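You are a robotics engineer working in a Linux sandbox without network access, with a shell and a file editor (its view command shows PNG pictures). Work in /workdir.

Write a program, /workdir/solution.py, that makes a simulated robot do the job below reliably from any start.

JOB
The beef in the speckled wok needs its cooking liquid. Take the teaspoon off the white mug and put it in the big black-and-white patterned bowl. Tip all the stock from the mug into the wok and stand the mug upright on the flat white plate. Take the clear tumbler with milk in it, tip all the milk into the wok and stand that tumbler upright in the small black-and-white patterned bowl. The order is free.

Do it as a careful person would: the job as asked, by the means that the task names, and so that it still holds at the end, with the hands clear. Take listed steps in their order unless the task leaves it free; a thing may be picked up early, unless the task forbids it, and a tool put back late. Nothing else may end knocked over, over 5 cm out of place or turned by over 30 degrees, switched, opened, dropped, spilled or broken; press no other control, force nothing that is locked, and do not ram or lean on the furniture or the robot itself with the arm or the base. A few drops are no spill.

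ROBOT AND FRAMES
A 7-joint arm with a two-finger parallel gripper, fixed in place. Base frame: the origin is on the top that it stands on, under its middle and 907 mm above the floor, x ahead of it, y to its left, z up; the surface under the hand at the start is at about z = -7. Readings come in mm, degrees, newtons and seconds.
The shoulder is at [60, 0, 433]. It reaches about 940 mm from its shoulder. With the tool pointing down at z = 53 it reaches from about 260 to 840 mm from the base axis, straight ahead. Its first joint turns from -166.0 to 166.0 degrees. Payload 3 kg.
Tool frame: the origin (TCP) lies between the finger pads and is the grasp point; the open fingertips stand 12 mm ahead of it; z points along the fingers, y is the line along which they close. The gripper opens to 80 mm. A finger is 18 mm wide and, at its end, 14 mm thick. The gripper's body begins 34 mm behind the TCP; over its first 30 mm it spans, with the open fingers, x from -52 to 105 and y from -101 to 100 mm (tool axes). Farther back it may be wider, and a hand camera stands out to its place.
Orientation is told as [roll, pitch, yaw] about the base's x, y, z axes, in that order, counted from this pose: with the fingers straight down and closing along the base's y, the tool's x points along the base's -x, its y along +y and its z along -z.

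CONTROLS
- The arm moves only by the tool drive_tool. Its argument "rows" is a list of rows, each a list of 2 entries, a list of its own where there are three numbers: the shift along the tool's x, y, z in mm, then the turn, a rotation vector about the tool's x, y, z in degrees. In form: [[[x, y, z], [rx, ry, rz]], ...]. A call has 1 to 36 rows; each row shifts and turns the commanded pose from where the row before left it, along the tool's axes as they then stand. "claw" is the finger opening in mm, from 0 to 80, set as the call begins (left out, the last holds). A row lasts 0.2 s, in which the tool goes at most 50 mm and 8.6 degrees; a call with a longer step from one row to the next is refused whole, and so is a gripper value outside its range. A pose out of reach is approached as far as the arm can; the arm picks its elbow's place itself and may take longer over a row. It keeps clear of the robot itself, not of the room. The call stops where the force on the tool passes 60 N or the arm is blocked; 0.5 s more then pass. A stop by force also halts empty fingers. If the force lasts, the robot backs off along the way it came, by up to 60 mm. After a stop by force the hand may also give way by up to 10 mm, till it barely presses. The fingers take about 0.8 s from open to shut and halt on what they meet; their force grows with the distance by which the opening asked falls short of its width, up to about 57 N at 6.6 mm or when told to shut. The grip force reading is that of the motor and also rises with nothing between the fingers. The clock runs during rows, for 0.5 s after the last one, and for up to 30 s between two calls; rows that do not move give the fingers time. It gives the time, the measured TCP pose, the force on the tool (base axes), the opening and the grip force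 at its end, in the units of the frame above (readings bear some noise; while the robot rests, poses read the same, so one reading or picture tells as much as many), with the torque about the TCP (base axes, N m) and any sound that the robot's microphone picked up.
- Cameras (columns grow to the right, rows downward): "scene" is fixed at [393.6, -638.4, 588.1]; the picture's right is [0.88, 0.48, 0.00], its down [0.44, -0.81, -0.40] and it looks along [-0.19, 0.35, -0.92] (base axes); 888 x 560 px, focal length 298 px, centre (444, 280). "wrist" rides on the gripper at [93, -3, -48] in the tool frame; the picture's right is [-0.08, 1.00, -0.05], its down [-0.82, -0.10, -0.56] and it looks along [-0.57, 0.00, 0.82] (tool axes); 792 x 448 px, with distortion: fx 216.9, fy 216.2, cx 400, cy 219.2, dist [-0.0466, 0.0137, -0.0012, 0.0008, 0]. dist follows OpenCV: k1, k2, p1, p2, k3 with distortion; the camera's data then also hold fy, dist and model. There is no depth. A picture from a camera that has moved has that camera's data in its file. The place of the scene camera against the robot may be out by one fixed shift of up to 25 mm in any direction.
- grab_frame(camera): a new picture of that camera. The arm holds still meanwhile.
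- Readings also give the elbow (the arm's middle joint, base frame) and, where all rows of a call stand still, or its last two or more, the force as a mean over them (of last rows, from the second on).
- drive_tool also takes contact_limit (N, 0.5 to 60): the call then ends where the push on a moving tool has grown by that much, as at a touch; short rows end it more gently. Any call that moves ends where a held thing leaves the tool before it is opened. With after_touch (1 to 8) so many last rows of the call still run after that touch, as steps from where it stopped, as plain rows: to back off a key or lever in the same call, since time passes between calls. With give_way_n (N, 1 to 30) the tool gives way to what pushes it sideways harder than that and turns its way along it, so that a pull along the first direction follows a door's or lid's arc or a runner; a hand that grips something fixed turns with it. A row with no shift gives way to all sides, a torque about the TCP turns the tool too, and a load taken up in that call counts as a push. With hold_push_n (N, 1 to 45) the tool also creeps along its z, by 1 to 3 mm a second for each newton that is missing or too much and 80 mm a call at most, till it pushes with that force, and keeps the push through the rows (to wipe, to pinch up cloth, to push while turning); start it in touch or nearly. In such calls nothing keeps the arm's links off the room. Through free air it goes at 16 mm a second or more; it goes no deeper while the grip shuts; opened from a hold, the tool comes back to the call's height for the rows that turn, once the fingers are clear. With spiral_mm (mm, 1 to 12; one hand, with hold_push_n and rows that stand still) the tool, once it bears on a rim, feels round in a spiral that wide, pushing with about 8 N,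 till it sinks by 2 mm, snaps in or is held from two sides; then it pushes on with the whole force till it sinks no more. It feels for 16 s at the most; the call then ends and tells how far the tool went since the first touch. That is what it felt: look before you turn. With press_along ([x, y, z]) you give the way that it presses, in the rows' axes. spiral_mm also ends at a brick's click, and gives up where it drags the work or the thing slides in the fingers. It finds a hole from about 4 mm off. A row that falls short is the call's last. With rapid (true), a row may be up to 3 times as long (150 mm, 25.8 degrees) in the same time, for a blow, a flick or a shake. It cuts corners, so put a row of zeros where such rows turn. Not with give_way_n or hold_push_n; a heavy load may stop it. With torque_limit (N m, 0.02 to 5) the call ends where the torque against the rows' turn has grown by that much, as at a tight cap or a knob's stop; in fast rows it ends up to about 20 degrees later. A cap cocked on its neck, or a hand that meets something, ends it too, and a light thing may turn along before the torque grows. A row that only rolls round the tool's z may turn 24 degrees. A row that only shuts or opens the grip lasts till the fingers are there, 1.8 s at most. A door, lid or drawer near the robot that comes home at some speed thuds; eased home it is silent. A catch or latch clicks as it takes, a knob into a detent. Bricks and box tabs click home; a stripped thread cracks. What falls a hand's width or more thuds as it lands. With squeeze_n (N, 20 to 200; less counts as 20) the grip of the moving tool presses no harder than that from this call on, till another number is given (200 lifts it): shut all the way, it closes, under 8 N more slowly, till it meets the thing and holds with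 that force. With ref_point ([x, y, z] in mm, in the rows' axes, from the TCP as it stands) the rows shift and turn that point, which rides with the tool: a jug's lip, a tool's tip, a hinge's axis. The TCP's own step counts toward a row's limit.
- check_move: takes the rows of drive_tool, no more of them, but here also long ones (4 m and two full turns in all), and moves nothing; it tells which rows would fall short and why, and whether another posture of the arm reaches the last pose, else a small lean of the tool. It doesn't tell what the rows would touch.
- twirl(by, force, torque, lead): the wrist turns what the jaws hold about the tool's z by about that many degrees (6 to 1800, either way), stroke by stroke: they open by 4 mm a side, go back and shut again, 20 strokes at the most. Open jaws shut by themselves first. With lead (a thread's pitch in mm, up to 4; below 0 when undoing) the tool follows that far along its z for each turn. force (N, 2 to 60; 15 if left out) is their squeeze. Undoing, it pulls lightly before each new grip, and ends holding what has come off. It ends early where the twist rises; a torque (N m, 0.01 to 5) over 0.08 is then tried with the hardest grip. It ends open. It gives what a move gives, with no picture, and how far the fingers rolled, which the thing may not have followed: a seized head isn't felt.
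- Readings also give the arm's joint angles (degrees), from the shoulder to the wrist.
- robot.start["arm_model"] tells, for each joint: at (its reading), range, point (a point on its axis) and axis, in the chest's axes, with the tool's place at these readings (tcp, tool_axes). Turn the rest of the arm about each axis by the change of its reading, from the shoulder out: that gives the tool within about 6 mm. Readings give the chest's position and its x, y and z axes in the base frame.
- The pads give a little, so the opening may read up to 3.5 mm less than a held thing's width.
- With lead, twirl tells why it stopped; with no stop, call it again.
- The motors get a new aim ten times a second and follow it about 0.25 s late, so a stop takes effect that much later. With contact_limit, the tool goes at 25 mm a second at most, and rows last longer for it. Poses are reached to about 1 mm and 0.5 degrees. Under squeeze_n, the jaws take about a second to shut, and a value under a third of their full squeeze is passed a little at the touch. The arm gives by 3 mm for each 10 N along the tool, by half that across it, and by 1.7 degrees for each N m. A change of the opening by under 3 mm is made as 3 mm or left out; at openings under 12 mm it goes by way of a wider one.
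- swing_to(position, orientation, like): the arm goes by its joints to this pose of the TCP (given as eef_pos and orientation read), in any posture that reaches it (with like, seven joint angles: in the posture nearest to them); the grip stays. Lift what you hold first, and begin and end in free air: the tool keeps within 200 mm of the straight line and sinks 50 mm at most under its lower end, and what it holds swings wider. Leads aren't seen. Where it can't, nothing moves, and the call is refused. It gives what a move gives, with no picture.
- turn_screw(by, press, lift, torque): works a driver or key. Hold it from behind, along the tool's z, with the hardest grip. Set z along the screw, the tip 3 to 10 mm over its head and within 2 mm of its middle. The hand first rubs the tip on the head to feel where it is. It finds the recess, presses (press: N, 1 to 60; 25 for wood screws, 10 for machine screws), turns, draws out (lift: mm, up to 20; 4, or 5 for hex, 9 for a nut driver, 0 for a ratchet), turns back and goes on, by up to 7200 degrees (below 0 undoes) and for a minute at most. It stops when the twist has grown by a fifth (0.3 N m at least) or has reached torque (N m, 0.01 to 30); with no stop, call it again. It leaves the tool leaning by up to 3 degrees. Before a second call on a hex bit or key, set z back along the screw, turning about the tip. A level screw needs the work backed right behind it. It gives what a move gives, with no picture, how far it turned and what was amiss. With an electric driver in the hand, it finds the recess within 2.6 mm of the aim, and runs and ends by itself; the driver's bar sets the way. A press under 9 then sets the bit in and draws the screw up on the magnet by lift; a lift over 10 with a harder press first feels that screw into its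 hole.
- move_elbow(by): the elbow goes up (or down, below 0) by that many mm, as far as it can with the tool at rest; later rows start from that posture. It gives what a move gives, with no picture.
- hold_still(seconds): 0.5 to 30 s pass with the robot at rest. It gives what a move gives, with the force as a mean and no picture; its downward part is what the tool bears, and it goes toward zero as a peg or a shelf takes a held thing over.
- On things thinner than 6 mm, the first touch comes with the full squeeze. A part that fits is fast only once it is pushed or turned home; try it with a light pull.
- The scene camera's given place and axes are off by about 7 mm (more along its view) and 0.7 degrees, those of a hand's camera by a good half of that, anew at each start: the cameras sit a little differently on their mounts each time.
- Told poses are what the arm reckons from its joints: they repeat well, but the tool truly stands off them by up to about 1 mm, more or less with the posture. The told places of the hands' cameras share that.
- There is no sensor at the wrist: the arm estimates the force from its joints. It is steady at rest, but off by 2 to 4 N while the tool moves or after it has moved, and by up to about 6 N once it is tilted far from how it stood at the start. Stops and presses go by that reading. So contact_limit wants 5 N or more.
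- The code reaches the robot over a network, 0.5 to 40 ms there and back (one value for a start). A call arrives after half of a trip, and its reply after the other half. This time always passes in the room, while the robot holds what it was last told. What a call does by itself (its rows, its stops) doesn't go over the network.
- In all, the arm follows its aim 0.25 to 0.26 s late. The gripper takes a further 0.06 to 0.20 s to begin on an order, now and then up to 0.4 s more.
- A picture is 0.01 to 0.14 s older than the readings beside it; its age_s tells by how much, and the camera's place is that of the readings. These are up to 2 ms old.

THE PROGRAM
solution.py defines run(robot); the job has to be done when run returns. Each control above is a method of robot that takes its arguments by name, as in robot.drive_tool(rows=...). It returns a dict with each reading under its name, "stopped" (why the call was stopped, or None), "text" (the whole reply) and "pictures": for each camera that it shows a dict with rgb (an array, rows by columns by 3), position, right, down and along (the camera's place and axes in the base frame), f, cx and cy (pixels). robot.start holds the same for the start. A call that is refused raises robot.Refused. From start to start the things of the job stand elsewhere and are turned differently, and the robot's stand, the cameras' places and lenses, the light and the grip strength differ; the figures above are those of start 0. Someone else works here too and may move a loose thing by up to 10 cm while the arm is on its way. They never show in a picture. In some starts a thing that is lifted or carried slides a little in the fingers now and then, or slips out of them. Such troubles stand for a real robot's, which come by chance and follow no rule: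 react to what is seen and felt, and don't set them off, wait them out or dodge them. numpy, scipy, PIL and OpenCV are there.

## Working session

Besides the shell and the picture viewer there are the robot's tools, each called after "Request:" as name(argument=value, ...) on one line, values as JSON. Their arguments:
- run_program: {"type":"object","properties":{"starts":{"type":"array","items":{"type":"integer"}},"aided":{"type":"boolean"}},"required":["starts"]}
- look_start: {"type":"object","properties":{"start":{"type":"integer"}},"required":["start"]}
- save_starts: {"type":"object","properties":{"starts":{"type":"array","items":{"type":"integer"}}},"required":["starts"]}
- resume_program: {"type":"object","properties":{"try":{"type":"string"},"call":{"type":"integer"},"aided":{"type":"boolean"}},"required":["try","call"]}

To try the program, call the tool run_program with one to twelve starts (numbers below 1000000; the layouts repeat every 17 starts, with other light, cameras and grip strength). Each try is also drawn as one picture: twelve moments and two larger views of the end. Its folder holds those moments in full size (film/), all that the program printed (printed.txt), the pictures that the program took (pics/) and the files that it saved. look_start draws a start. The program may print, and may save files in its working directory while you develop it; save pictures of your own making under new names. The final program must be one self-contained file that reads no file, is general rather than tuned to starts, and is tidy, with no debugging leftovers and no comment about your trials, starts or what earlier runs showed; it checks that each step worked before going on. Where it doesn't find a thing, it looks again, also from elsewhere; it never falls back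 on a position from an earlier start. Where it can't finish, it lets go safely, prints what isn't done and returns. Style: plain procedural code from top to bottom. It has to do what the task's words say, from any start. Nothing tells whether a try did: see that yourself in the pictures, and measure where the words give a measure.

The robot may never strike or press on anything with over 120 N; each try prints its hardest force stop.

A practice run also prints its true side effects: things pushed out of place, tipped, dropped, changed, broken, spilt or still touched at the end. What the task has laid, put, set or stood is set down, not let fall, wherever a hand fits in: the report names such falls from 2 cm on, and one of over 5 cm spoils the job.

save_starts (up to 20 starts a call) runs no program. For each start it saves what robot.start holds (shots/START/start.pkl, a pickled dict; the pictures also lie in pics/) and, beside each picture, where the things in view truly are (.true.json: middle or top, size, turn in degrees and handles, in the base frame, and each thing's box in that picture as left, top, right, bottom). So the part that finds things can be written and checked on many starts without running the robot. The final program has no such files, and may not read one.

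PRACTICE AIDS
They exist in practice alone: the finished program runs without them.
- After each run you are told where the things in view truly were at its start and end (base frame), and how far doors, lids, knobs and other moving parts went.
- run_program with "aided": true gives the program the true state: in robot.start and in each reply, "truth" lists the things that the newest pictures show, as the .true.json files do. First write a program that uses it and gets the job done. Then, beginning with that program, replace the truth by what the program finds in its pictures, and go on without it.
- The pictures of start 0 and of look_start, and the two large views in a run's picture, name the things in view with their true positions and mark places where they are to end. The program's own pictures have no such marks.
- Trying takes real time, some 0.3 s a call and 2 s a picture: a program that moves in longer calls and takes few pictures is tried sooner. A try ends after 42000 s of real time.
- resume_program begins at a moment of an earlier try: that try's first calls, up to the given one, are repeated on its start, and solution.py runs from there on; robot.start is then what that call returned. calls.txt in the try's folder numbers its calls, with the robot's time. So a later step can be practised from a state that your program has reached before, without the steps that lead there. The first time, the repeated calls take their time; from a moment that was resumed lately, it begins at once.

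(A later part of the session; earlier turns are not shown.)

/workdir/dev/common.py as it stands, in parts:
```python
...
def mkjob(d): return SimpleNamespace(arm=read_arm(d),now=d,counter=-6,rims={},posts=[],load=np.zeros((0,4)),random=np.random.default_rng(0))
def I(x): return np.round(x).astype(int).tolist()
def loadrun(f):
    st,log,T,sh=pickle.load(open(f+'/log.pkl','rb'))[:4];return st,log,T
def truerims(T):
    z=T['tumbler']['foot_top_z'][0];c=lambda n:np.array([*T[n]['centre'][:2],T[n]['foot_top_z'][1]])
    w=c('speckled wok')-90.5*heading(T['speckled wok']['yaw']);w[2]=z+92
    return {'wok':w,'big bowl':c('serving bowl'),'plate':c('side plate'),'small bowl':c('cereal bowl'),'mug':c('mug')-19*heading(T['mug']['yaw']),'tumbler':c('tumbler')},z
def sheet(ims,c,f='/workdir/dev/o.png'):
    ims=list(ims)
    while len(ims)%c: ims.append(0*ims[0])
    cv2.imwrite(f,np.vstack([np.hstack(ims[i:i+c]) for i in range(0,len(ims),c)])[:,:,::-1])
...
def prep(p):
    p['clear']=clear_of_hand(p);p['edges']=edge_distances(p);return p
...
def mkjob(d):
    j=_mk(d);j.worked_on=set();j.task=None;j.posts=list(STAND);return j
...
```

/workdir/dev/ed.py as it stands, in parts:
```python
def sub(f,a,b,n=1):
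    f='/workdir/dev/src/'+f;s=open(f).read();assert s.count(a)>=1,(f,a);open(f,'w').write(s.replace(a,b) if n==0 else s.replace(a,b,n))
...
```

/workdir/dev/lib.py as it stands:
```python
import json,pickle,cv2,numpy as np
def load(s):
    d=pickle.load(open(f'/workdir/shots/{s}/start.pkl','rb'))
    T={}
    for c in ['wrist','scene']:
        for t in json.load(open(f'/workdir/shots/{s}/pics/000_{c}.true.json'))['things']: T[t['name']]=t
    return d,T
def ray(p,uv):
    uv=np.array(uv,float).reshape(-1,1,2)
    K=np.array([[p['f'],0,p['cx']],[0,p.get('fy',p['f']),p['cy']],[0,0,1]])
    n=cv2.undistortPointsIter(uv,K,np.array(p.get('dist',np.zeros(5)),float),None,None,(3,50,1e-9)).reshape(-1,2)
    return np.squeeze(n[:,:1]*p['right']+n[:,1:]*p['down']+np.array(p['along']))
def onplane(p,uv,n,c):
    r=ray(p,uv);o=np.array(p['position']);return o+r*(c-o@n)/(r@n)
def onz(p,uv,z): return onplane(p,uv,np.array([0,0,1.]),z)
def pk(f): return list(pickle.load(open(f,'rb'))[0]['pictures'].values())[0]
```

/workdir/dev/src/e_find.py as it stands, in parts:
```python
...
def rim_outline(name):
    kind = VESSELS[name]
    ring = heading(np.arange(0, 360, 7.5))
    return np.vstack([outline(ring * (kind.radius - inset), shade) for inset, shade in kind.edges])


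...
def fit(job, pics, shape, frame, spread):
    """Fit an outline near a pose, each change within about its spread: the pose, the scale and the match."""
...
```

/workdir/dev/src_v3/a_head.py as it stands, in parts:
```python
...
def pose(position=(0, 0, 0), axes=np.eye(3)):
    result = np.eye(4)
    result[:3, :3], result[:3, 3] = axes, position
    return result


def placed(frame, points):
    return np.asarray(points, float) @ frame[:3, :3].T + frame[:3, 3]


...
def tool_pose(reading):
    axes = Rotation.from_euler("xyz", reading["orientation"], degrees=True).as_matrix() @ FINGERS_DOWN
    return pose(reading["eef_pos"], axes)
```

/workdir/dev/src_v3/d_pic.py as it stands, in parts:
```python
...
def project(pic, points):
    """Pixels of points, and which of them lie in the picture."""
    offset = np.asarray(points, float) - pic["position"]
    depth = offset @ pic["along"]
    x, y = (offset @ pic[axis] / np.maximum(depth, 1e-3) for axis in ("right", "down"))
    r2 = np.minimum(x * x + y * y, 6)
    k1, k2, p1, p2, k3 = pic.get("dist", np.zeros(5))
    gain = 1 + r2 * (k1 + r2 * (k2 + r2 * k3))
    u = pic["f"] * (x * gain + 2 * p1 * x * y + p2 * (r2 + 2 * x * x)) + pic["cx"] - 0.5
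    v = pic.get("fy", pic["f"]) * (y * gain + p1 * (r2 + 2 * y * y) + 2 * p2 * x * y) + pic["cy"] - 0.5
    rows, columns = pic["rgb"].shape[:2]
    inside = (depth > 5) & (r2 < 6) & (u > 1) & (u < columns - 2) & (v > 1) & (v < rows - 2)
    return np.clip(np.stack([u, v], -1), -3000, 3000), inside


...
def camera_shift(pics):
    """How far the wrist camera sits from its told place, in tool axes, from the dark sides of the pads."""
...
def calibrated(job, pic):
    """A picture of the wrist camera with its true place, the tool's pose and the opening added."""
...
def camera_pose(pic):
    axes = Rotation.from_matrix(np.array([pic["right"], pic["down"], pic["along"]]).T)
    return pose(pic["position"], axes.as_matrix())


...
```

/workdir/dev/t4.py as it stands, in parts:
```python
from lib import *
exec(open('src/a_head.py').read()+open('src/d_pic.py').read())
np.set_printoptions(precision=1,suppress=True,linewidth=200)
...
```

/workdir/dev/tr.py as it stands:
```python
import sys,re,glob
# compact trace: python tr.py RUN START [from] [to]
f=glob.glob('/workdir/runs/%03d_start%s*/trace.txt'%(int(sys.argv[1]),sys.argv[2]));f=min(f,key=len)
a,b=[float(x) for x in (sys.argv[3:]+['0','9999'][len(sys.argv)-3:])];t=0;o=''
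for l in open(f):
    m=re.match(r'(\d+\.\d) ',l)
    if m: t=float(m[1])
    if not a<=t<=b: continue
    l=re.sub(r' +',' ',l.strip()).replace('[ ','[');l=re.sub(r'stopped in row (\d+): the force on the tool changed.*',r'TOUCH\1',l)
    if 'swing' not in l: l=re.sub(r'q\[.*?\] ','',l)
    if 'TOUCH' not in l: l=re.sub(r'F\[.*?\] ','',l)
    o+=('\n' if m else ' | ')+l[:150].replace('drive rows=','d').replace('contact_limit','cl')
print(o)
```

View /workdir/dev/o.png

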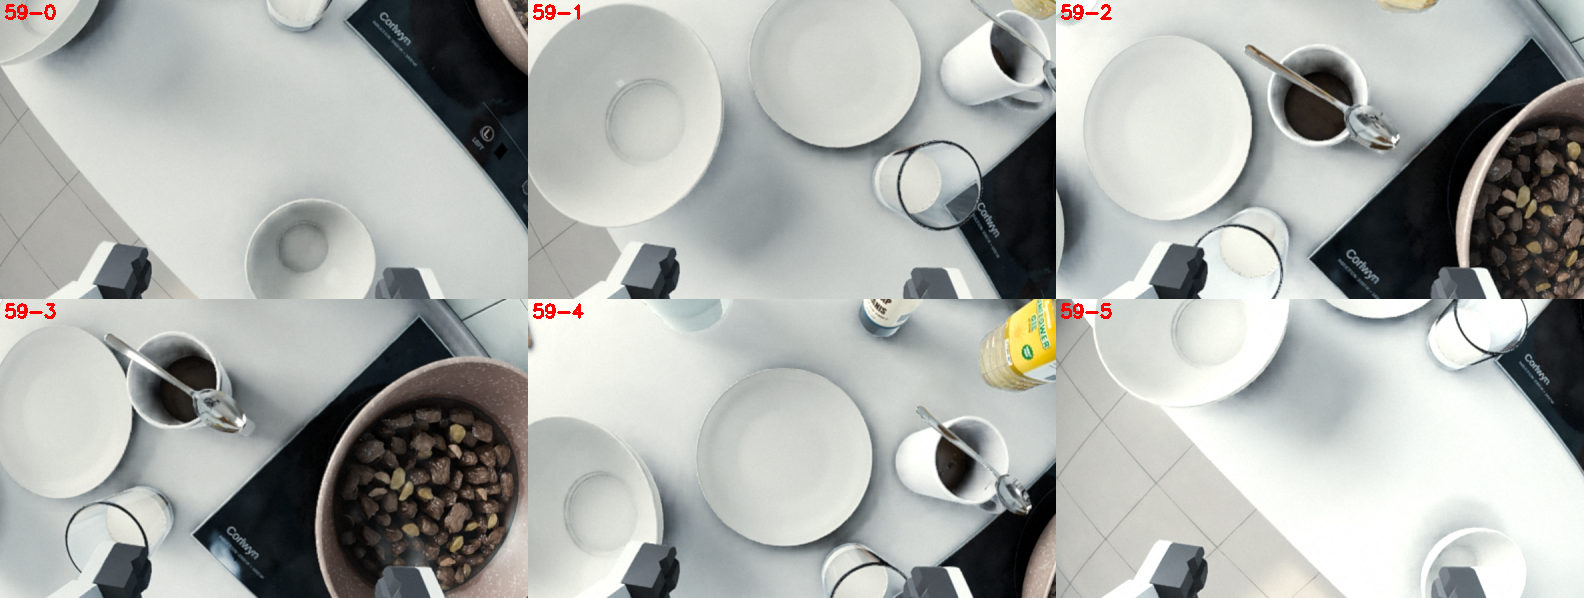

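```bash
cd /workdir/dev; python tr.py 27 59 0 30 | grep -o "rim [a-z ]* 480[^|]*" | head -20; cat wrap.py; cat > t1.py <<'E'
from common import *
st,log,T=loadrun('/workdir/runs/027_start59')
R,z=truerims(T);print(R,z)
print(pickle.load(open('/workdir/runs/027_start59/log.pkl','rb'))[3])
job=mkjob(st)
P=[prep(dict(p)) for p in log[:6]]
ims=[]
for idx in ([0,1,2],[3,4,5],[2],[3]):
    f,s,sc=fit(job,[P[i] for i in idx],rim_outline('wok'),pose(R['wok']),[5,5,6,0,0,0,3]);print(idx,f[:3,3],s,sc)
for i in (2,3):
    im=P[i]['rgb'].copy();e=P[i]['edges'].min(0)==0;im[e]=[0,255,0]
    px,ok=project(P[i],placed(pose(R['wok']),rim_outline('wok')[:,:3]))
    for p in px[ok]: cv2.circle(im,tuple(int(x) for x in p),1,(255,0,0),-1)
    ims.append(im)
sheet(ims,2)
E
python t1.py
```

```text
rim wok 480 [455.5 -416.3 78.5] 1.013 0.24 
rim big bowl 480 [905.5 42.1 77.4] 1.004 0.53 
rim plate 480 [837.4 -177.9 11.8] 0.995 0.80 
rim small bowl 480 [472.8 33.2 49.2] 0.997 0.59 
rim tumbler 480 [679.7 -163.6 82.1] 1.017 0.62 
rim mug 480 [733.3 -311.5 87.8] 1.001 0.59 
rim wok 480 [533.8 -259.5 85.3] 0.978 0.21 


import pickle,traceback
np.set_printoptions(precision=1,suppress=True,linewidth=200)
_L=[];_P=[];_T={}
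def TRACE(*a): _L.append('    '+' '.join(str(x) for x in a))
class _Robot:
    def __init__(s,r): s.r=r;s.start=r.start;s.Refused=r.Refused;s.last={};s.note(r.start)
    def note(s,o):
        for t in o.get('truth',[]):
            _T[t['name']]=t
            if t['name'] in('teaspoon','mug','tumbler','side plate','serving bowl','cereal bowl','speckled wok'):
                v=np.array([*t['centre'],t['yaw'],t['tilt']])
                if t['name'] not in s.last or np.abs(v-s.last[t['name']]).max()>1.5: s.last[t['name']]=v;_L.append('  TRUE %s %s'%(t['name'],v.astype(int)))
    def __getattr__(s,n):
        def f(**k):
            try: o=getattr(s.r,n)(**k)
            except s.r.Refused as e: _L.append('REFUSED %s %s'%(n,e));raise
            if n=='grab_frame': _L.append('pic %d'%len(_P))
            else: _L.append('%.1f %s %s %s q%s F%s op %s/%s %s %s'%(o['time'],n[:5],' '.join('%s=%s'%(a,len(b) if a=='rows' else b) for a,b in k.items() if a not in('position','orientation','like')),np.array(o['eef_pos']),np.round(o['joint angles']).astype(int),np.array(o['wrist_force']),o['opening'],o['gripper_force'],(o['stopped'] or '')+(str(o['elbow']) if n=='move_elbow' else ''),' '.join('%s:%s'%(a,b) for a,b in o.items() if a not in s.start and a not in('stopped','text','truth') and 'mean' not in a and 'allow' not in a)))
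            s.note(o);return o
        return f
_look=look
def look(job):
    p=_look(job);_P.append({**{k:v for k,v in p.items() if k not in('edges','clear')},'truth':dict(_T)});return p
_run=run
def run(robot):
    try: _run(_Robot(robot))
    except Exception: print(traceback.format_exc()[-400:])
    open('trace.txt','w').write('\n'.join(_L)+'\n');pickle.dump((robot.start,_P,_T,0),open('log.pkl','wb'))
{'wok': array([ 463., -413.,   84.]), 'big bowl': array([904.,  43.,  77.]), 'plate': array([ 837., -177.,   12.]), 'small bowl': array([473.,  34.,  50.]), 'mug': array([ 734., -311.,   87.]), 'tumbler': array([ 679., -162.,   84.])} -8.0
0
[0, 1, 2] [ 463. -415.   81.] 0.9900134704489253 0.2574995227109725
[3, 4, 5] [ 462. -410.   89.] 1.0005734658309033 0.25937933073175107
[2] [ 464. -414.   82.] 0.9873938517215447 0.42763422471004126
[3] [ 460. -413.   83.] 1.006804127342717 0.44170555871580425
```

View /workdir/dev/o.png

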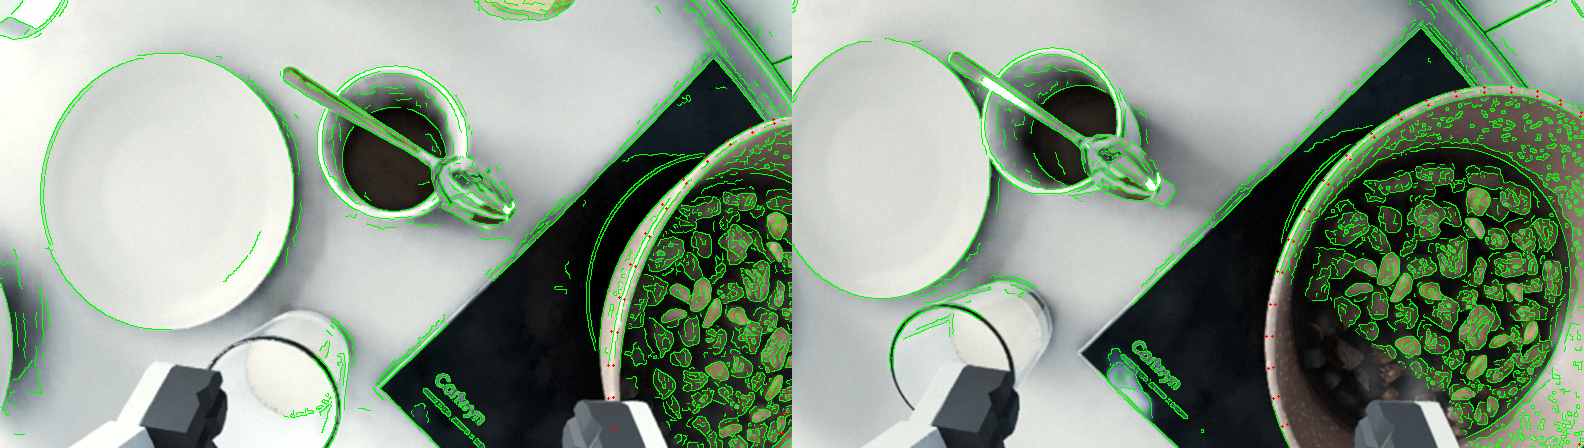

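```bash
cd /workdir/dev; cat > t1.py <<'E'
from common import *
st,log,T=loadrun('/workdir/runs/027_start59')
P=[prep(dict(p)) for p in log[:6]]
ims=[]
for i in (0,2,3,4):
    im=P[i]['rgb'].copy();e=P[i]['edges'].min(0)==0;im[e]=[0,255,0]
    im[P[i]['clear']==0,0]=255
    print(P[i]['opening'],P[i].get('age_s'),(np.linalg.inv(P[i]['tool'])@np.r_[P[i]['position'],1]))
    ims.append(im)
sheet(ims,2)
job=mkjob(st);job.camera_shift=np.zeros(3);job.camera = np.linalg.inv(tool_pose(st)) @ camera_pose(st['pictures']["wrist"])
np.set_printoptions(precision=1)
print(job.camera[:3,3],camera_shift([calibrated(job,st['pictures']['wrist'])]))
for p in P:
    q=dict(p,position=placed(p['tool'],job.camera[:3,3]));print(camera_shift([q]))
E
python t1.py
```

```text
80.0 0.109 [ 85.  -5. -48.   1.]
80.0 0.118 [ 85.  -5. -48.   1.]
80.0 0.093 [ 85.  -5. -48.   1.]
80.0 0.096 [ 85.  -5. -48.   1.]
[ 88.1  -1.2 -47.1] (array([-3.2, -3.8, -1.1]), np.float64(3.343953043967485))
(array([-3.2, -3.8, -1.3]), np.float64(2.714409900829196))
(array([-3.2, -3.8, -1.3]), np.float64(2.5110629454255102))
(array([14. ,  6.2, -6.8]), np.float64(1.496260127890855))
(array([-2.9, -3.8, -1. ]), np.float64(2.5163437563925983))
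(array([17. , -7.5, 23.3]), np.float64(1.465571936313063))
(array([-3. , -3.8, -1.5]), np.float64(2.4182482611620797))
```

View /workdir/dev/o.png

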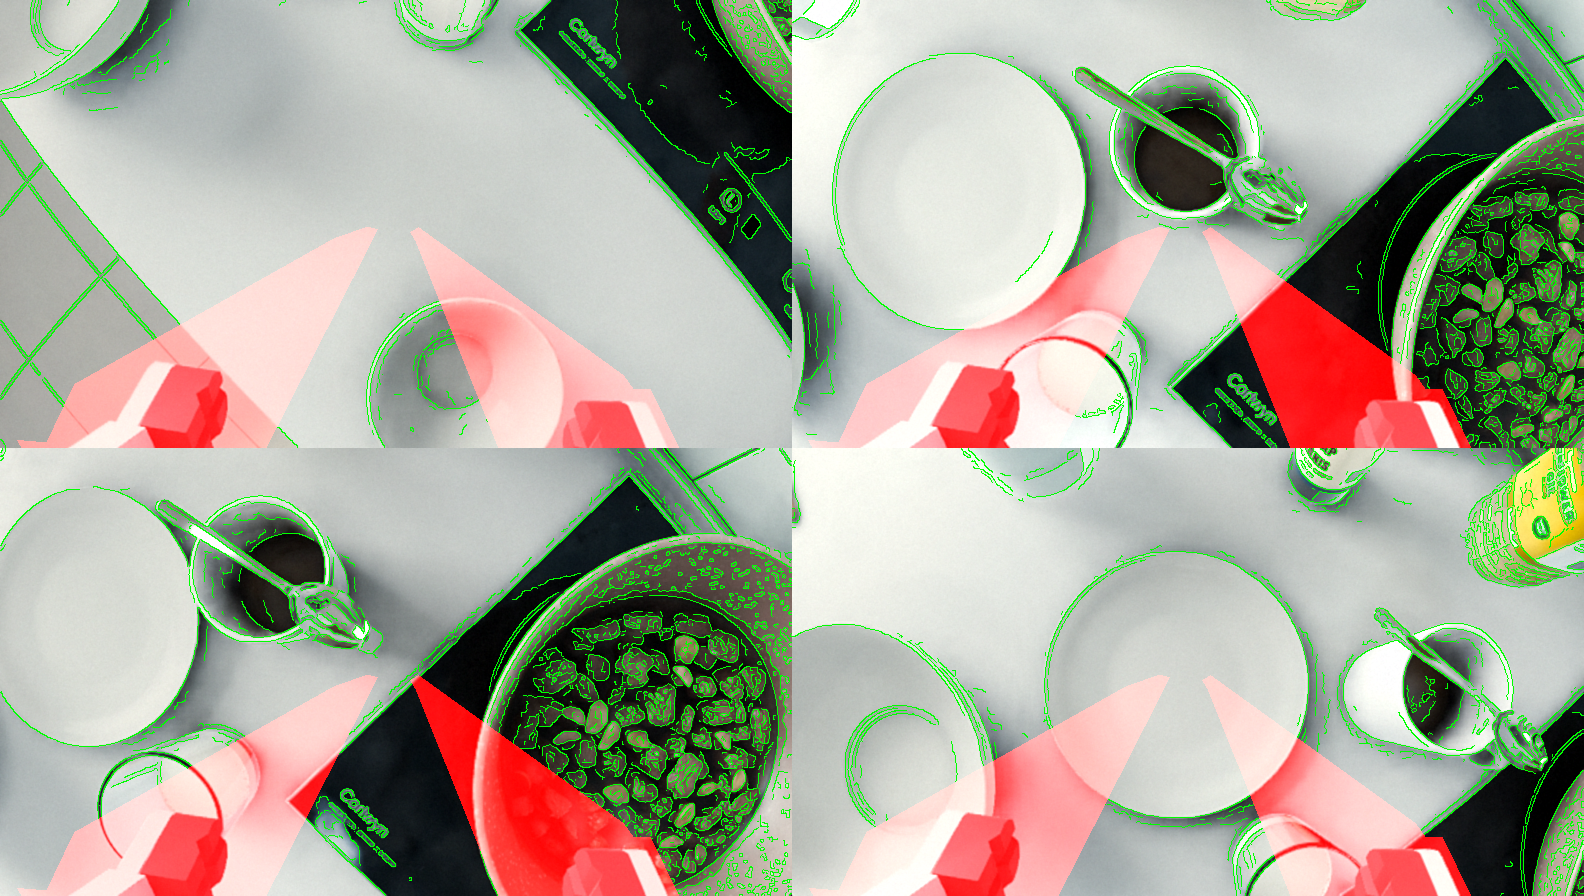

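```bash
cd /workdir/dev; cat > t1.py <<'E'
from common import *
np.set_printoptions(precision=4)
rows=[]
for s in range(80):
    d,T=load(s);p=d['pictures']['wrist'];k1,k2,p1,p2,k3=p['dist']
    r=np.linspace(0,4,401);rd=r*(1+r*r*(k1+r*r*(k2+r*r*k3)));i=rd.argmax()
    corner=np.hypot(max(p['cx'],792-p['cx'])/p['f'],max(p['cy'],448-p['cy'])/p['fy'])
    rows.append((r[i],s,rd[i],corner,np.array(p['dist']),p['f'],p.get('model'),d['pictures']['scene'].get('dist')))
rows.sort(key=lambda x:x[0])
for r in rows[:14]+rows[-3:]: print(*r)
print([ (r[1],round(r[0],1)) for r in rows[14:40]])
E
python t1.py
```

```text
1.54 59 1.0804867525760002 1.0610317715554707 [-0.1021 -0.01   -0.0016  0.0003  0.    ] 432.6 radial None
4.0 0 15.0464 2.12624320636683 [-0.0466  0.0137 -0.0012  0.0008  0.    ] 216.9 radial None
4.0 1 29.215999999999998 1.832190892502878 [-0.0956  0.0306 -0.0001 -0.0022  0.    ] 256.5 radial None
4.0 2 12.652800000000001 1.8552459629035063 [-0.0744  0.0131 -0.0003  0.0022  0.    ] 248.3 radial None
4.0 3 21.4208 2.0591001958739623 [-0.0814  0.0221  0.0001  0.0007  0.    ] 225.8 radial None
4.0 4 4.9216 1.630661100897083 [-0.0608  0.0047 -0.002  -0.0016  0.    ] 282.8 radial None
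4.0 5 16.1408 2.0214205850830296 [-0.0983  0.018  -0.0008 -0.0008  0.    ] 226.3 radial None
4.0 6 21.606399999999997 1.9047624736940516 [-0.0593  0.0209  0.0009 -0.0009  0.    ] 249.3 radial None
4.0 7 13.7536 2.01871678788083 [-0.0492  0.0126 -0.0009 -0.0003  0.    ] 225.8 radial None
4.0 8 29.4784 1.8649038382656211 [-0.0579  0.0285 -0.0004  0.001   0.    ] 250.6 radial None
4.0 9 34.4704 1.8010005328136578 [-0.0823  0.0349 -0.0002  0.0007  0.    ] 261.6 radial None
4.0 10 20.0256 2.0811282964911304 [-0.068   0.0199 -0.0001  0.0007  0.    ] 228.8 radial None
4.0 11 3.5776 1.6776122896527368 [-0.0594  0.0033  0.0015  0.0006  0.    ] 273.5 radial None
4.0 12 28.6848 1.92592972261483 [-0.1183  0.0315  0.0009  0.0009  0.    ] 241.2 radial None
4.0 77 26.6496 1.9370101468907475 [-0.0637  0.0261  0.0005  0.0003  0.    ] 248.7 radial None
4.0 78 25.631999999999998 1.9465726948170738 [-0.0844  0.0264  0.0004  0.0012  0.    ] 235.4 radial None
4.0 79 8.697600000000001 2.195861786278999 [-0.045   0.0074  0.0002 -0.0006  0.    ] 207.6 radial None
[(13, np.float64(4.0)), (14, np.float64(4.0)), (15, np.float64(4.0)), (16, np.float64(4.0)), (17, np.float64(4.0)), (18, np.float64(4.0)), (19, np.float64(4.0)), (20, np.float64(4.0)), (21, np.float64(4.0)), (22, np.float64(4.0)), (23, np.float64(4.0)), (24, np.float64(4.0)), (25, np.float64(4.0)), (26, np.float64(4.0)), (27, np.float64(4.0)), (28, np.float64(4.0)), (29, np.float64(4.0)), (30, np.float64(4.0)), (31, np.float64(4.0)), (32, np.float64(4.0)), (33, np.float64(4.0)), (34, np.float64(4.0)), (35, np.float64(4.0)), (36, np.float64(4.0)), (37, np.float64(4.0)), (38, np.float64(4.0))]
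```

```bash
cd /workdir/dev; cat > t1.py <<'E'
from common import *
np.set_printoptions(precision=3)
rows=[]
for s in range(80):
    d,T=load(s);p=d['pictures']['wrist'];q=d['pictures']['scene']
    C=np.linalg.inv(tool_pose(d)) @ camera_pose(p)
    rows.append((p['f'],s,p['rgb'].shape[:2],q['f'],q['rgb'].shape[:2],I(C[:3,3]),C[:3,2],np.array(p['dist'][:2])))
rows.sort(key=lambda x:-x[0])
for r in rows[:16]+rows[-3:]: print(*r)
print([ (r[1],round(r[0])) for r in rows[16:]])
E
python t1.py
```

```text
432.6 59 (448, 792) 396.7 (560, 888) [88, -1, -47] [-0.516  0.005  0.857] [-0.102 -0.01 ]
345.0 30 (448, 792) 353.7 (560, 888) [89, 1, -47] [-0.609  0.046  0.792] [-0.112  0.009]
294.1 33 (448, 792) 297.6 (560, 888) [93, 3, -47] [-0.627  0.058  0.777] [-0.093  0.01 ]
293.4 76 (448, 792) 411.0 (560, 888) [92, 2, -46] [-0.563 -0.07   0.823] [-0.096  0.013]
293.2 56 (448, 792) 297.6 (560, 888) [91, -1, -49] [-0.611 -0.035  0.791] [-0.119  0.018]
292.5 65 (448, 792) 378.8 (560, 888) [85, -5, -47] [-0.6   -0.016  0.8  ] [-0.093  0.006]
282.8 4 (448, 792) 314.2 (560, 888) [90, 3, -48] [-0.507 -0.019  0.862] [-0.061  0.005]
282.6 38 (448, 792) 297.6 (560, 888) [95, 1, -51] [-0.533 -0.048  0.845] [-0.118  0.019]
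279.3 69 (448, 792) 379.3 (560, 888) [90, 4, -49] [-0.499 -0.021  0.866] [-0.076  0.008]
277.7 54 (448, 792) 297.6 (560, 888) [91, 1, -50] [-0.506 -0.035  0.862] [-0.072  0.042]
277.4 52 (448, 792) 339.8 (560, 888) [84, -2, -48] [-0.61  -0.053  0.79 ] [-0.106  0.048]
277.3 40 (448, 792) 355.4 (560, 888) [87, 4, -49] [-0.541  0.049  0.839] [-0.114  0.047]
275.5 16 (448, 792) 346.9 (560, 888) [87, 6, -52] [-0.624 -0.031  0.781] [-0.081  0.047]
274.3 15 (448, 792) 434.8 (560, 888) [87, 1, -47] [-0.564 -0.04   0.824] [-0.107  0.024]
273.5 11 (448, 792) 340.9 (560, 888) [88, -1, -47] [-0.532 -0.03   0.846] [-0.059  0.003]
270.9 31 (448, 792) 379.9 (560, 888) [91, -1, -49] [-0.513  0.012  0.858] [-0.048  0.034]
209.9 34 (448, 792) 297.6 (560, 888) [89, 3, -49] [-0.572  0.017  0.82 ] [-0.062  0.015]
207.6 79 (448, 792) 297.6 (560, 888) [89, 1, -48] [-0.507 -0.052  0.861] [-0.045  0.007]
206.7 26 (448, 792) 297.6 (560, 888) [87, -1, -48] [-0.629  0.032  0.777] [-0.052  0.015]
[(62, 270), (46, 270), (18, 268), (28, 268), (32, 267), (74, 266), (43, 266), (60, 266), (75, 265), (48, 263), (47, 262), (9, 262), (14, 261), (24, 261), (64, 257), (1, 256), (45, 256), (39, 255), (51, 255), (27, 255), (73, 254), (49, 253), (68, 253), (23, 252), (29, 252), (8, 251), (6, 249), (19, 249), (41, 249), (77, 249), (21, 248), (2, 248), (20, 248), (50, 242), (58, 242), (12, 241), (36, 241), (63, 240), (42, 240), (53, 239), (61, 238), (55, 238), (17, 237), (22, 237), (78, 235), (25, 235), (66, 234), (13, 233), (37, 232), (10, 229), (57, 229), (5, 226), (3, 226), (7, 226), (70, 223), (35, 223), (71, 221), (67, 219), (0, 217), (44, 217), (72, 212), (34, 210), (79, 208), (26, 207)]
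```

```bash
cd /workdir/dev; cat ed.py; python - <<'E'
from ed import *
sub('d_pic.py','''    r2 = np.minimum(x * x + y * y, 6)
    k1, k2, p1, p2, k3 = pic.get("dist", np.zeros(5))
    gain = 1 + r2 * (k1 + r2 * (k2 + r2 * k3))
''','''    k1, k2, p1, p2, k3 = pic.get("dist", np.zeros(5))
    squares = np.linspace(0, 6, 61)
    fold = squares[np.argmax(np.sqrt(squares) * np.polyval([k3, k2, k1, 1], squares))]  # the lens model ends here
    r2 = np.minimum(x * x + y * y, fold)
    gain = 1 + r2 * (k1 + r2 * (k2 + r2 * k3))
''')
sub('d_pic.py','(r2 < 6)','(r2 < fold)')
E
./build.sh wrap.py; cat src/b_arm.py src/c_move.py
```

```text
def sub(f,a,b,n=1):
    f='/workdir/dev/src/'+f;s=open(f).read();assert s.count(a)>=1,(f,a);open(f,'w').write(s.replace(a,b) if n==0 else s.replace(a,b,n))
def between(f,a,b,new):
    f='/workdir/dev/src/'+f;s=open(f).read();i=s.index(a);j=s.index(b,i) if b else len(s);open(f,'w').write(s[:i]+new+s[j:])
1189 ../solution.py
# ---------------------------------------------------------------- models of the arm and the room

# Balls that cover the links: a joint, two steps from it as (joint whose axis gives the way, length), radius.
LINK_BALLS = np.array(
    [[1, 2, along, 1, 0, 62] for along in (120, 180, 240)]
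    + [[3, 2, 0, 3, aside, 62] for aside in (-62, 0, 62)]
    + [[5, 4, -back, 5, aside, radius] for back, aside, radius in (
        (320, 0, 62), (270, 0, 60), (220, 0, 60), (180, 50, 48), (140, 80, 35), (95, 88, 35), (50, 92, 38),
        (0, 80, 55), (0, 0, 58))])
# Balls that cover the hand and a shut finger, in tool axes: x, y, z, radius.
HAND_BALLS = np.vstack([
    grid([-12, 12], np.linspace(-94, 94, 7), [-43], [9]), grid([0], [-70, -35, 0, 35, 70], [-80], [33]),
    grid([-34], [0], [-65, -95], [20]), grid([0], [-75, 75], [-125], [32]),
    grid([0], [0], [-130, -180, -240], [50]), [[100, 0, -60, 30]]])
FINGER_BALLS = np.array([[0, 7, 0, 14], [0, 22, -24, 14]])
# Balls that cover what is carried, in its own axes.
SPOON_BALLS = grid(range(-60, 61, 15), [0], [5], [11])
CUP_BALLS = grid([-15, 15], [-15, 15], [-20, -55], [22])

# The room in the hob's axes (x along the counter, y towards its front): two corners, distance to keep.
ROOM = np.array([
    [-305, -400, 745, 305, 282, 1500, 55],      # cooker hood
    [-3000, -900, -50, 3000, -245, 2000, 30],   # wall
    [465, -400, 290, 1300, -105, 600, 30],      # shelf
    [-3000, -900, -100, 3000, 560, 0, 0],       # counter
    [-90, 70, 0, 125, 270, 112, 5],             # handle of the wok
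    [410, -400, 0, 1300, -50, 280, 5],          # tall bottles along the wall
    [525, -400, 0, 1300, 25, 185, 0],           # bottles and jars before them
    [675, -400, 0, 1300, 280, 150, 5],          # measuring jug
    [-3000, -900, 0, -500, 900, 330, 20]], float)  # whatever stands behind the robot
# The robot's foot plate, column and mast, as upright posts in the base frame: top, radius.
STAND = [((-20, 0, 130), 270), ((60, 0, 330), 120), ((-185, 150, 1500), 45)]
REACH = 920  # from the shoulder, along the counter
LEAST_EASE = -22  # how far a move may eat into the distances to keep


def read_arm(start):
    model, origin, axes = start["arm_model"], np.array(start["chest position"]), np.array(start["chest axes"])
    low, high = np.array(model["range"], float).T
    low[3] = max(low[3], 27)  # the arm is straight here
    joint_axes = np.array(model["axis"]) @ axes
    return SimpleNamespace(
        at=np.array(model["at"]), low=low, high=high, points=np.array(model["point"]) @ axes + origin,
        axes=joint_axes / length(joint_axes)[:, None],
        tool=pose(np.array(model["tcp"]) @ axes + origin, (np.array(model["tool_axes"]) @ axes).T))


def forward(arm, joints):
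    """Tool poses, joint points and joint axes for rows of joint angles."""
    frames = np.tile(np.eye(4), (len(joints), 1, 1))
    rotation, shift = frames[:, :3, :3], frames[:, :3, 3]
    points, axes = [], []
    for point, axis, angle in zip(arm.points, arm.axes, np.radians(joints - arm.at).T[:, :, None, None]):
        points.append(rotation @ point + shift)
        axes.append(rotation @ axis)
        cross = np.cross(np.eye(3), axis)
        rotation[:] = rotation @ (np.eye(3) + np.sin(angle) * cross + (1 - np.cos(angle)) * (cross @ cross))
        shift[:] = points[-1] - rotation @ point
    return frames @ arm.tool, np.stack(points, 1), np.stack(axes, 1)


def solve(arm, goals, joints, rounds):
    """Move rows of joint angles to tool poses by the least joint motion, as the arm does; also give the miss."""
    for _ in range(rounds):
        tool, points, axes = forward(arm, joints)
        twist = Rotation.from_matrix(goals[..., :3, :3] @ tool[:, :3, :3].transpose(0, 2, 1)).as_rotvec()
        error = np.hstack([(goals[..., :3, 3] - tool[:, :3, 3]) / 300, twist])
        if length(error).max() < 1e-3:
            break
        effect = np.concatenate([np.cross(axes, tool[:, None, :3, 3] - points) / 300, axes], 2)
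        normal = effect.transpose(0, 2, 1) @ effect + 1e-3 * np.eye(6)
        step = np.degrees(effect @ np.linalg.solve(normal, error[..., None]))[..., 0]
        step *= 20 / np.maximum(np.abs(step).max(1, keepdims=True), 20)
        joints = np.clip(joints + step, arm.low, arm.high)
    return joints, 300 * length(error)


def clearance(job, joints, swinging=False):
    """Room to spare around each ball of the arm, beyond the distances to keep, for rows of joint angles."""
    tool, points, axes = forward(job.arm, joints)
    joint, first, along, second, aside, radii = LINK_BALLS.T
    berth, ignored = (22, set()) if swinging else (2, job.worked_on)
    finger = FINGER_BALLS + [0, max(job.now["opening"] / 2, 13), 0, 0]
    hand = np.vstack([HAND_BALLS, finger, finger * [1, -1, 1, 1]])
    if job.load:
        balls = CUP_BALLS if job.load.name in CUPS else SPOON_BALLS
        hand = np.vstack([hand, np.c_[placed(np.linalg.inv(job.load.grip), balls[:, :3]), balls[:, 3] + berth]])
        ignored = ignored | {job.load.name}
    centres = np.concatenate([
        points[:, joint] + axes[:, first] * along[:, None] + axes[:, second] * aside[:, None],
        hand[:, :3] @ tool[:, :3, :3].transpose(0, 2, 1) + tool[:, None, :3, 3]], 1)
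    local = placed(np.linalg.inv(job.hob), centres)
    outside = [(np.maximum(box[:3] - local, local - box[3:6]), box[6]) for box in ROOM]
    for top, radius in [(rim.centre + UP * berth, rim.radius + berth) for name, rim in job.rims.items()
                        if name not in ignored] + job.posts:
        offset = centres - top
        outside.append((np.stack([length(offset[..., :2]) - radius, offset[..., 2]], -1), 0))
    gaps = np.min([length(np.maximum(by, 0)) + np.minimum(by.max(-1), 0) - keep for by, keep in outside], 0)
    return gaps - np.r_[radii, hand[:, 3]]


def ease(job, joints):
    """How comfortable postures are: below 0 they come too near an obstacle or the end of a joint."""
    to_end = np.minimum(joints - job.arm.low, job.arm.high - joints).min(1)
    if job.task in CUPS.keys() - job.emptied:
        to_end = np.minimum(to_end, -joints[:, 2] / 2)  # pouring wants the elbow out to the left
    spare = np.stack([clearance(job, joints).min(1), 2 * (to_end - 7)])
    return np.minimum(spare, 0).sum(0) + np.clip(spare, 0, 25).min(0)


def between(first, second, share):
    """Poses part of the way along the straight lines between rows of poses."""
    twist = Rotation.from_matrix(second[:, :3, :3] @ first[:, :3, :3].transpose(0, 2, 1)).as_rotvec()
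    result = first + (second - first) * share
    result[:, :3, :3] = Rotation.from_rotvec(twist * share).as_matrix() @ first[:, :3, :3]
    return result


def steps_between(first, second, shift, angle):
    """How many steps of at most this shift and angle lead from poses to others."""
    twist = Rotation.from_matrix(second[..., :3, :3] @ np.swapaxes(first[..., :3, :3], -1, -2)).magnitude()
    return 1 + int(max(np.max(np.degrees(twist)) / angle, np.max(length((second - first)[..., :3, 3])) / shift))


def rehearse(job, paths, joints):
    """The least ease met when each row of joint angles follows its path of tool poses."""
    least = np.full(len(joints), np.inf)
    for first, second in zip(paths.swapaxes(0, 1), paths.swapaxes(0, 1)[1:]):
        count = steps_between(first, second, 40, 12)
        for step in range(1, count + 1):
            moved, miss = solve(job.arm, between(first, second, step / count), joints, 4)
            whirl = np.maximum(np.abs(moved - joints).max(1) - 25, 0)
            joints = moved
            least = np.minimum(least, ease(job, joints) - 10 * np.maximum(miss - 1.5, 0) - whirl)
    return least


def postures(job, goal):
    """Distinct sets of joint angles that put the tool at a pose."""
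    side = bearing(goal[:3, 3] - job.arm.points[0])
    seeds = np.array([[side - 0.8 * swivel, 40, swivel, 110, forearm, 20, hand] for swivel, (forearm, hand)
                      in product(range(-90, 31, 10), ((-70, -110), (0, -170), (70, -200), (80, 80), (0, 0)))], float)
    joints, miss = solve(job.arm, goal, seeds, 40)
    joints = joints[miss < 0.5]
    return joints[np.unique(np.round(joints / 8), axis=0, return_index=True)[1]]


def swing_safety(job, starts, ends):
    """Least room to spare on swings between rows of joint angles; a part that starts too near has to draw away."""
    shares = np.linspace(0, 1, 17)[:, None, None] ** 1.3
    joints = starts + (ends - starts) * shares
    spare = clearance(job, joints.reshape(-1, 7), swinging=True).reshape(*joints.shape[:2], -1)
    owed = np.minimum(spare[0] + np.abs(joints - starts)[..., :4].max(2, keepdims=True), 0)
    track = forward(job.arm, joints.reshape(-1, 7))[0][:, :3, 3].reshape(len(shares), -1, 3)
    bulge = length(track - track[0] - (track[-1] - track[0]) * shares).max(0)
    sag = np.minimum(track[0, :, 2], track[-1, :, 2]) - track[..., 2].min(0)
    return np.min([(spare - owed)[1:].min((0, 2)), 150 - bulge, 35 - sag], 0)


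def cheapest_way(nodes, links, costs, first, last):
    """The nodes after the first on the cheapest way through a graph."""
    before = dijkstra(csr_matrix((costs, links), (len(nodes),) * 2), indices=first, return_predecessors=True)[1]
    way = []
    while last != first:
        way, last = [nodes[last]] + way, before[last]
    return way


def folded_way(job, start, end):
    """Postures with the elbow folded that lead round the hood from one posture towards another."""
    upper = grid(range(-152, 153, 8), range(-88, 89, 8), range(-152, 153, 8)) + job.random.uniform(-4, 4, 3)
    nodes = np.hstack([upper, np.tile(start[3:], (len(upper), 1))])
    nodes[:, 3] = job.random.uniform(159, 168)
    nodes[:, 5] = np.maximum(20 - upper[:, 1] * np.cos(np.radians(upper[:, 2])), -20)
    toll = 1 + np.exp(-np.clip(clearance(job, nodes, swinging=True).min(1), -150, 50) / 6)
    tree = cKDTree(upper)
    pairs = tree.query_pairs(14, output_type="ndarray")
    one, other = links = np.vstack([pairs, pairs[:, ::-1]]).T
    return cheapest_way(nodes, links, length(upper[one] - upper[other]) * toll[other],
                        *tree.query([start[:3], end[:3]])[1])


def route(job, end):
    """Joint angles to swing through on the way to a posture, and the room to spare on that way."""
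    start = np.array(job.now["joint angles"])
    enough = min(clearance(job, end[None], swinging=True).min(), 0) - 5
    best = ([end], swing_safety(job, start[None], end)[0])
    if best[1] < enough:
        stops = start + (end - start) * job.random.uniform(0.1, 0.9, (900, 1))
        stops += job.random.normal(size=stops.shape) * job.random.uniform(3, 13, (900, 1)) * [2, 1.4, 2, 1.4, 1.5, 1, 2]
        stops = np.clip(stops, job.arm.low + 10, job.arm.high - 14)
        stops = stops[np.argsort(-np.minimum(clearance(job, stops, swinging=True).min(1), 10), kind="stable")[:250]]
        safety = np.minimum(swing_safety(job, start[None], stops), swing_safety(job, stops, end))
        places = forward(job.arm, np.vstack([start, end, stops]))[0][:, :3, 3]
        detour = length(places[2:] - places[0]) + length(places[2:] - places[1])
        detour += length(stops - start) + length(stops - end)
        pick = np.argmax(np.minimum(safety, 5) - 0.03 * detour)
        best = max(best, ([stops[pick], end], safety[pick]), key=lambda way: way[1])
    if best[1] < enough:
        folded = folded_way(job, start, end)[::-2][::-1]
        unfolding = [np.r_[stop[:3], (stop[3:] + end[3:]) / 2] for stop in folded[-6:]]
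        nodes = np.array([start, *folded, *unfolding, end])
        one, other = links = np.triu_indices(len(nodes), 1)
        costs = 1 + (np.minimum(swing_safety(job, nodes[one], nodes[other]), 0) / 8) ** 2
        stops = cheapest_way(nodes, links, costs, 0, len(nodes) - 1)
        safety = swing_safety(job, np.array([start] + stops[:-1]), np.array(stops)).min()
        best = max(best, (stops, safety), key=lambda way: way[1])
    return best


def way_out(job):
    """A posture close by that takes every part of the arm that is near the hood straight away from it."""
    start = np.array([job.now["joint angles"]])
    steps = job.random.normal(size=(3000, 7)) * [1, 1, 1, 1, 0, 0, 0]
    steps *= 25 / length(steps)[:, None]
    steps = steps[((start + steps > job.arm.low + 10) & (start + steps < job.arm.high - 12)).all(1)]
    before = clearance(job, start)
    gains = [((clearance(job, start + steps * share) - before) / share + 2 * np.maximum(before, 0)).min(1)
             for share in (0.1, 1)]
    heights = forward(job.arm, start + steps)[0][:, 2, 3]
    return (start + steps)[np.argmax(np.min(gains + [heights - 220], 0))]


# ---------------------------------------------------------------- moving

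def drive(job, goals, shift=35, angle=7, **options):
    """Take the tool along straight lines through poses, by at most shift and angle a row; False if stopped."""
    rows, at = [], tool_pose(job.now)
    for goal in goals:
        count = steps_between(at, goal, shift, angle)
        twist = Rotation.from_matrix(at[:3, :3].T @ goal[:3, :3]).as_rotvec(degrees=True) / count
        for step in range(count):
            axes = at[:3, :3] @ turn(twist, step)
            rows.append([(axes.T @ (goal - at)[:3, 3] / count).tolist(), twist.tolist()])
        at = goal
    for first in range(0, len(rows), 36):
        job.now = job.robot.drive_tool(rows=rows[first:first + 36], **options)
        if job.now["stopped"]:
            return False
    return True


def move(job, goals, shift=35, angle=7, **options):
    if not drive(job, goals, shift, angle, **options):
        raise Trouble("the arm was stopped on its way")


def set_claw(job, opening, **options):
    job.now = job.robot.drive_tool(rows=[STILL] * 2, claw=opening, **options)


def set_elbow(job, height):
    if abs(height - job.now["elbow"][2]) > 10:
        job.now = job.robot.move_elbow(by=height - job.now["elbow"][2])


def swing_straight(job, end):
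    """Go to a posture by turning all joints evenly; where that is refused, lead the tool along the same track."""
    joints = np.array([job.now["joint angles"]])
    track = forward(job.arm, np.linspace(joints[0], end, 12))[0]
    angles = Rotation.from_matrix(track[-1, :3, :3] @ FINGERS_DOWN).as_euler("xyz", degrees=True)
    try:
        job.now = job.robot.swing_to(position=track[-1, :3, 3].tolist(), orientation=angles.tolist(), like=end.tolist())
    except job.robot.Refused:
        if rehearse(job, track[None], joints)[0] > LEAST_EASE:
            drive(job, track[1:], 35, 8.4)
    if job.now["stopped"]:
        raise Trouble("the arm was stopped on its way")
    return np.abs(end - job.now["joint angles"]).max() < 15


def swing(job, end):
    """Go to a posture through free air."""
    for attempt in range(8):
        stops, safety = route(job, end)
        if safety > LEAST_EASE - 2 * attempt and all(swing_straight(job, stop) for stop in stops):
            return
    raise Trouble("there is no clear way for the arm")


def merit(eases):
    return eases + 2 * np.minimum(eases, 0)


def choose(job, paths, costs):
    """The best of several paths of tool poses: its number, the posture to begin it in, and its ease."""
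    known, numbers, joints = {}, [], []
    for number, path in enumerate(paths):
        key = path[0].tobytes()
        if key not in known:
            known[key] = postures(job, path[0])
        numbers += [number] * len(known[key])
        joints += list(known[key])
    if not numbers:
        return 0, None, -np.inf
    numbers, joints = np.array(numbers), np.array(joints)
    first_ease = ease(job, joints)
    keep = first_ease >= min(first_ease.max() - 15, 0)
    numbers, joints = numbers[keep], joints[keep]
    eases = np.minimum(first_ease[keep], rehearse(job, np.array(paths)[numbers], joints))
    best = np.argmax(merit(eases) - np.array(costs)[numbers] - 0.05 * length(joints - job.now["joint angles"]))
    return numbers[best], joints[best], eases[best]


def easiest(job, paths, costs):
    """The best of several paths to follow from where the arm is: its number and its ease."""
    eases = rehearse(job, np.array([[tool_pose(job.now), *path] for path in paths]),
                     np.tile(job.now["joint angles"], (len(paths), 1)))
    number = np.argmax(merit(eases) - costs)
    return number, eases[number]


def begin_best(job, paths, costs=0, needed=LEAST_EASE):
    """Go to the beginning of the best of several paths, in a straight line if that is comfortable; give its number."""
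    costs, posture = np.zeros(len(paths)) + costs, None
    number, least = easiest(job, paths, costs)
    to_beat = merit(least) - costs[number] + (30 if job.load and least > LEAST_EASE else 6)
    if to_beat < 9:
        other = choose(job, paths, costs)
        if merit(other[2]) - costs[other[0]] > to_beat:
            number, posture, least = other
    TRACE("best", number, "of", len(paths), "ease", int(least), "cost", int(costs[number]), posture)
    if least < needed:
        raise Trouble("the arm has no room for a move")
    if posture is None:
        move(job, paths[number][:1])
    else:
        swing(job, posture)
    return number
```

Request:
save_starts(starts=[1000,1001,1002,1003,1004,1005,1006,1007,1008,1009,1010,1011,1012,1013,1014,1015,1016,1017,1018,1019])

```text
shots/1000: start.pkl, pics/000_scene.true.json, pics/000_wrist.true.json
shots/1001: start.pkl, pics/000_scene.true.json, pics/000_wrist.true.json
shots/1002: start.pkl, pics/000_scene.true.json, pics/000_wrist.true.json
shots/1003: start.pkl, pics/000_scene.true.json, pics/000_wrist.true.json
shots/1004: start.pkl, pics/000_scene.true.json, pics/000_wrist.true.json
shots/1005: start.pkl, pics/000_scene.true.json, pics/000_wrist.true.json
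shots/1006: start.pkl, pics/000_scene.true.json, pics/000_wrist.true.json
shots/1007: start.pkl, pics/000_scene.true.json, pics/000_wrist.true.json
shots/1008: start.pkl, pics/000_scene.true.json, pics/000_wrist.true.json
shots/1009: start.pkl, pics/000_scene.true.json, pics/000_wrist.true.json
shots/1010: start.pkl, pics/000_scene.true.json, pics/000_wrist.true.json
shots/1011: start.pkl, pics/000_scene.true.json, pics/000_wrist.true.json
shots/1012: start.pkl, pics/000_scene.true.json, pics/000_wrist.true.json
shots/1013: start.pkl, pics/000_scene.true.json, pics/000_wrist.true.json
shots/1014: start.pkl, pics/000_scene.true.json, pics/000_wrist.true.json
shots/1015: start.pkl, pics/000_scene.true.json, pics/000_wrist.true.json
shots/1016: start.pkl, pics/000_scene.true.json, pics/000_wrist.true.json
shots/1017: start.pkl, pics/000_scene.true.json, pics/000_wrist.true.json
shots/1018: start.pkl, pics/000_scene.true.json, pics/000_wrist.true.json
shots/1019: start.pkl, pics/000_scene.true.json, pics/000_wrist.true.json
```

Request:
save_starts(starts=[1020,1021,1022,1023,1024,1025,1026,1027,1028,1029,1030,1031,1032,1033,1034,1035,1036,1037,1038,1039])

```text
shots/1020: start.pkl, pics/000_scene.true.json, pics/000_wrist.true.json
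shots/1021: start.pkl, pics/000_scene.true.json, pics/000_wrist.true.json
shots/1022: start.pkl, pics/000_scene.true.json, pics/000_wrist.true.json
shots/1023: start.pkl, pics/000_scene.true.json, pics/000_wrist.true.json
shots/1024: start.pkl, pics/000_scene.true.json, pics/000_wrist.true.json
shots/1025: start.pkl, pics/000_scene.true.json, pics/000_wrist.true.json
shots/1026: start.pkl, pics/000_scene.true.json, pics/000_wrist.true.json
shots/1027: start.pkl, pics/000_scene.true.json, pics/000_wrist.true.json
shots/1028: start.pkl, pics/000_scene.true.json, pics/000_wrist.true.json
shots/1029: start.pkl, pics/000_scene.true.json, pics/000_wrist.true.json
shots/1030: start.pkl, pics/000_scene.true.json, pics/000_wrist.true.json
shots/1031: start.pkl, pics/000_scene.true.json, pics/000_wrist.true.json
shots/1032: start.pkl, pics/000_scene.true.json, pics/000_wrist.true.json
shots/1033: start.pkl, pics/000_scene.true.json, pics/000_wrist.true.json
shots/1034: start.pkl, pics/000_scene.true.json, pics/000_wrist.true.json
shots/1035: start.pkl, pics/000_scene.true.json, pics/000_wrist.true.json
shots/1036: start.pkl, pics/000_scene.true.json, pics/000_wrist.true.json
shots/1037: start.pkl, pics/000_scene.true.json, pics/000_wrist.true.json
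shots/1038: start.pkl, pics/000_scene.true.json, pics/000_wrist.true.json
shots/1039: start.pkl, pics/000_scene.true.json, pics/000_wrist.true.json
```

Request:
save_starts(starts=[1040,1041,1042,1043,1044,1045,1046,1047,1048,1049,1050,1051,1052,1053,1054,1055,1056,1057,1058,1059])

```text
shots/1040: start.pkl, pics/000_scene.true.json, pics/000_wrist.true.json
shots/1041: start.pkl, pics/000_scene.true.json, pics/000_wrist.true.json
shots/1042: start.pkl, pics/000_scene.true.json, pics/000_wrist.true.json
shots/1043: start.pkl, pics/000_scene.true.json, pics/000_wrist.true.json
shots/1044: start.pkl, pics/000_scene.true.json, pics/000_wrist.true.json
shots/1045: start.pkl, pics/000_scene.true.json, pics/000_wrist.true.json
shots/1046: start.pkl, pics/000_scene.true.json, pics/000_wrist.true.json
shots/1047: start.pkl, pics/000_scene.true.json, pics/000_wrist.true.json
shots/1048: start.pkl, pics/000_scene.true.json, pics/000_wrist.true.json
shots/1049: start.pkl, pics/000_scene.true.json, pics/000_wrist.true.json
shots/1050: start.pkl, pics/000_scene.true.json, pics/000_wrist.true.json
shots/1051: start.pkl, pics/000_scene.true.json, pics/000_wrist.true.json
shots/1052: start.pkl, pics/000_scene.true.json, pics/000_wrist.true.json
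shots/1053: start.pkl, pics/000_scene.true.json, pics/000_wrist.true.json
shots/1054: start.pkl, pics/000_scene.true.json, pics/000_wrist.true.json
shots/1055: start.pkl, pics/000_scene.true.json, pics/000_wrist.true.json
shots/1056: start.pkl, pics/000_scene.true.json, pics/000_wrist.true.json
shots/1057: start.pkl, pics/000_scene.true.json, pics/000_wrist.true.json
shots/1058: start.pkl, pics/000_scene.true.json, pics/000_wrist.true.json
shots/1059: start.pkl, pics/000_scene.true.json, pics/000_wrist.true.json
```

Request:
save_starts(starts=[1060,1061,1062,1063,1064,1065,1066,1067,1068,1069,1070,1071,1072,1073,1074,1075,1076,1077,1078,1079])

```text
shots/1060: start.pkl, pics/000_scene.true.json, pics/000_wrist.true.json
shots/1061: start.pkl, pics/000_scene.true.json, pics/000_wrist.true.json
shots/1062: start.pkl, pics/000_scene.true.json, pics/000_wrist.true.json
shots/1063: start.pkl, pics/000_scene.true.json, pics/000_wrist.true.json
shots/1064: start.pkl, pics/000_scene.true.json, pics/000_wrist.true.json
shots/1065: start.pkl, pics/000_scene.true.json, pics/000_wrist.true.json
shots/1066: start.pkl, pics/000_scene.true.json, pics/000_wrist.true.json
shots/1067: start.pkl, pics/000_scene.true.json, pics/000_wrist.true.json
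shots/1068: start.pkl, pics/000_scene.true.json, pics/000_wrist.true.json
shots/1069: start.pkl, pics/000_scene.true.json, pics/000_wrist.true.json
shots/1070: start.pkl, pics/000_scene.true.json, pics/000_wrist.true.json
shots/1071: start.pkl, pics/000_scene.true.json, pics/000_wrist.true.json
shots/1072: start.pkl, pics/000_scene.true.json, pics/000_wrist.true.json
shots/1073: start.pkl, pics/000_scene.true.json, pics/000_wrist.true.json
shots/1074: start.pkl, pics/000_scene.true.json, pics/000_wrist.true.json
shots/1075: start.pkl, pics/000_scene.true.json, pics/000_wrist.true.json
shots/1076: start.pkl, pics/000_scene.true.json, pics/000_wrist.true.json
shots/1077: start.pkl, pics/000_scene.true.json, pics/000_wrist.true.json
shots/1078: start.pkl, pics/000_scene.true.json, pics/000_wrist.true.json
shots/1079: start.pkl, pics/000_scene.true.json, pics/000_wrist.true.json
```

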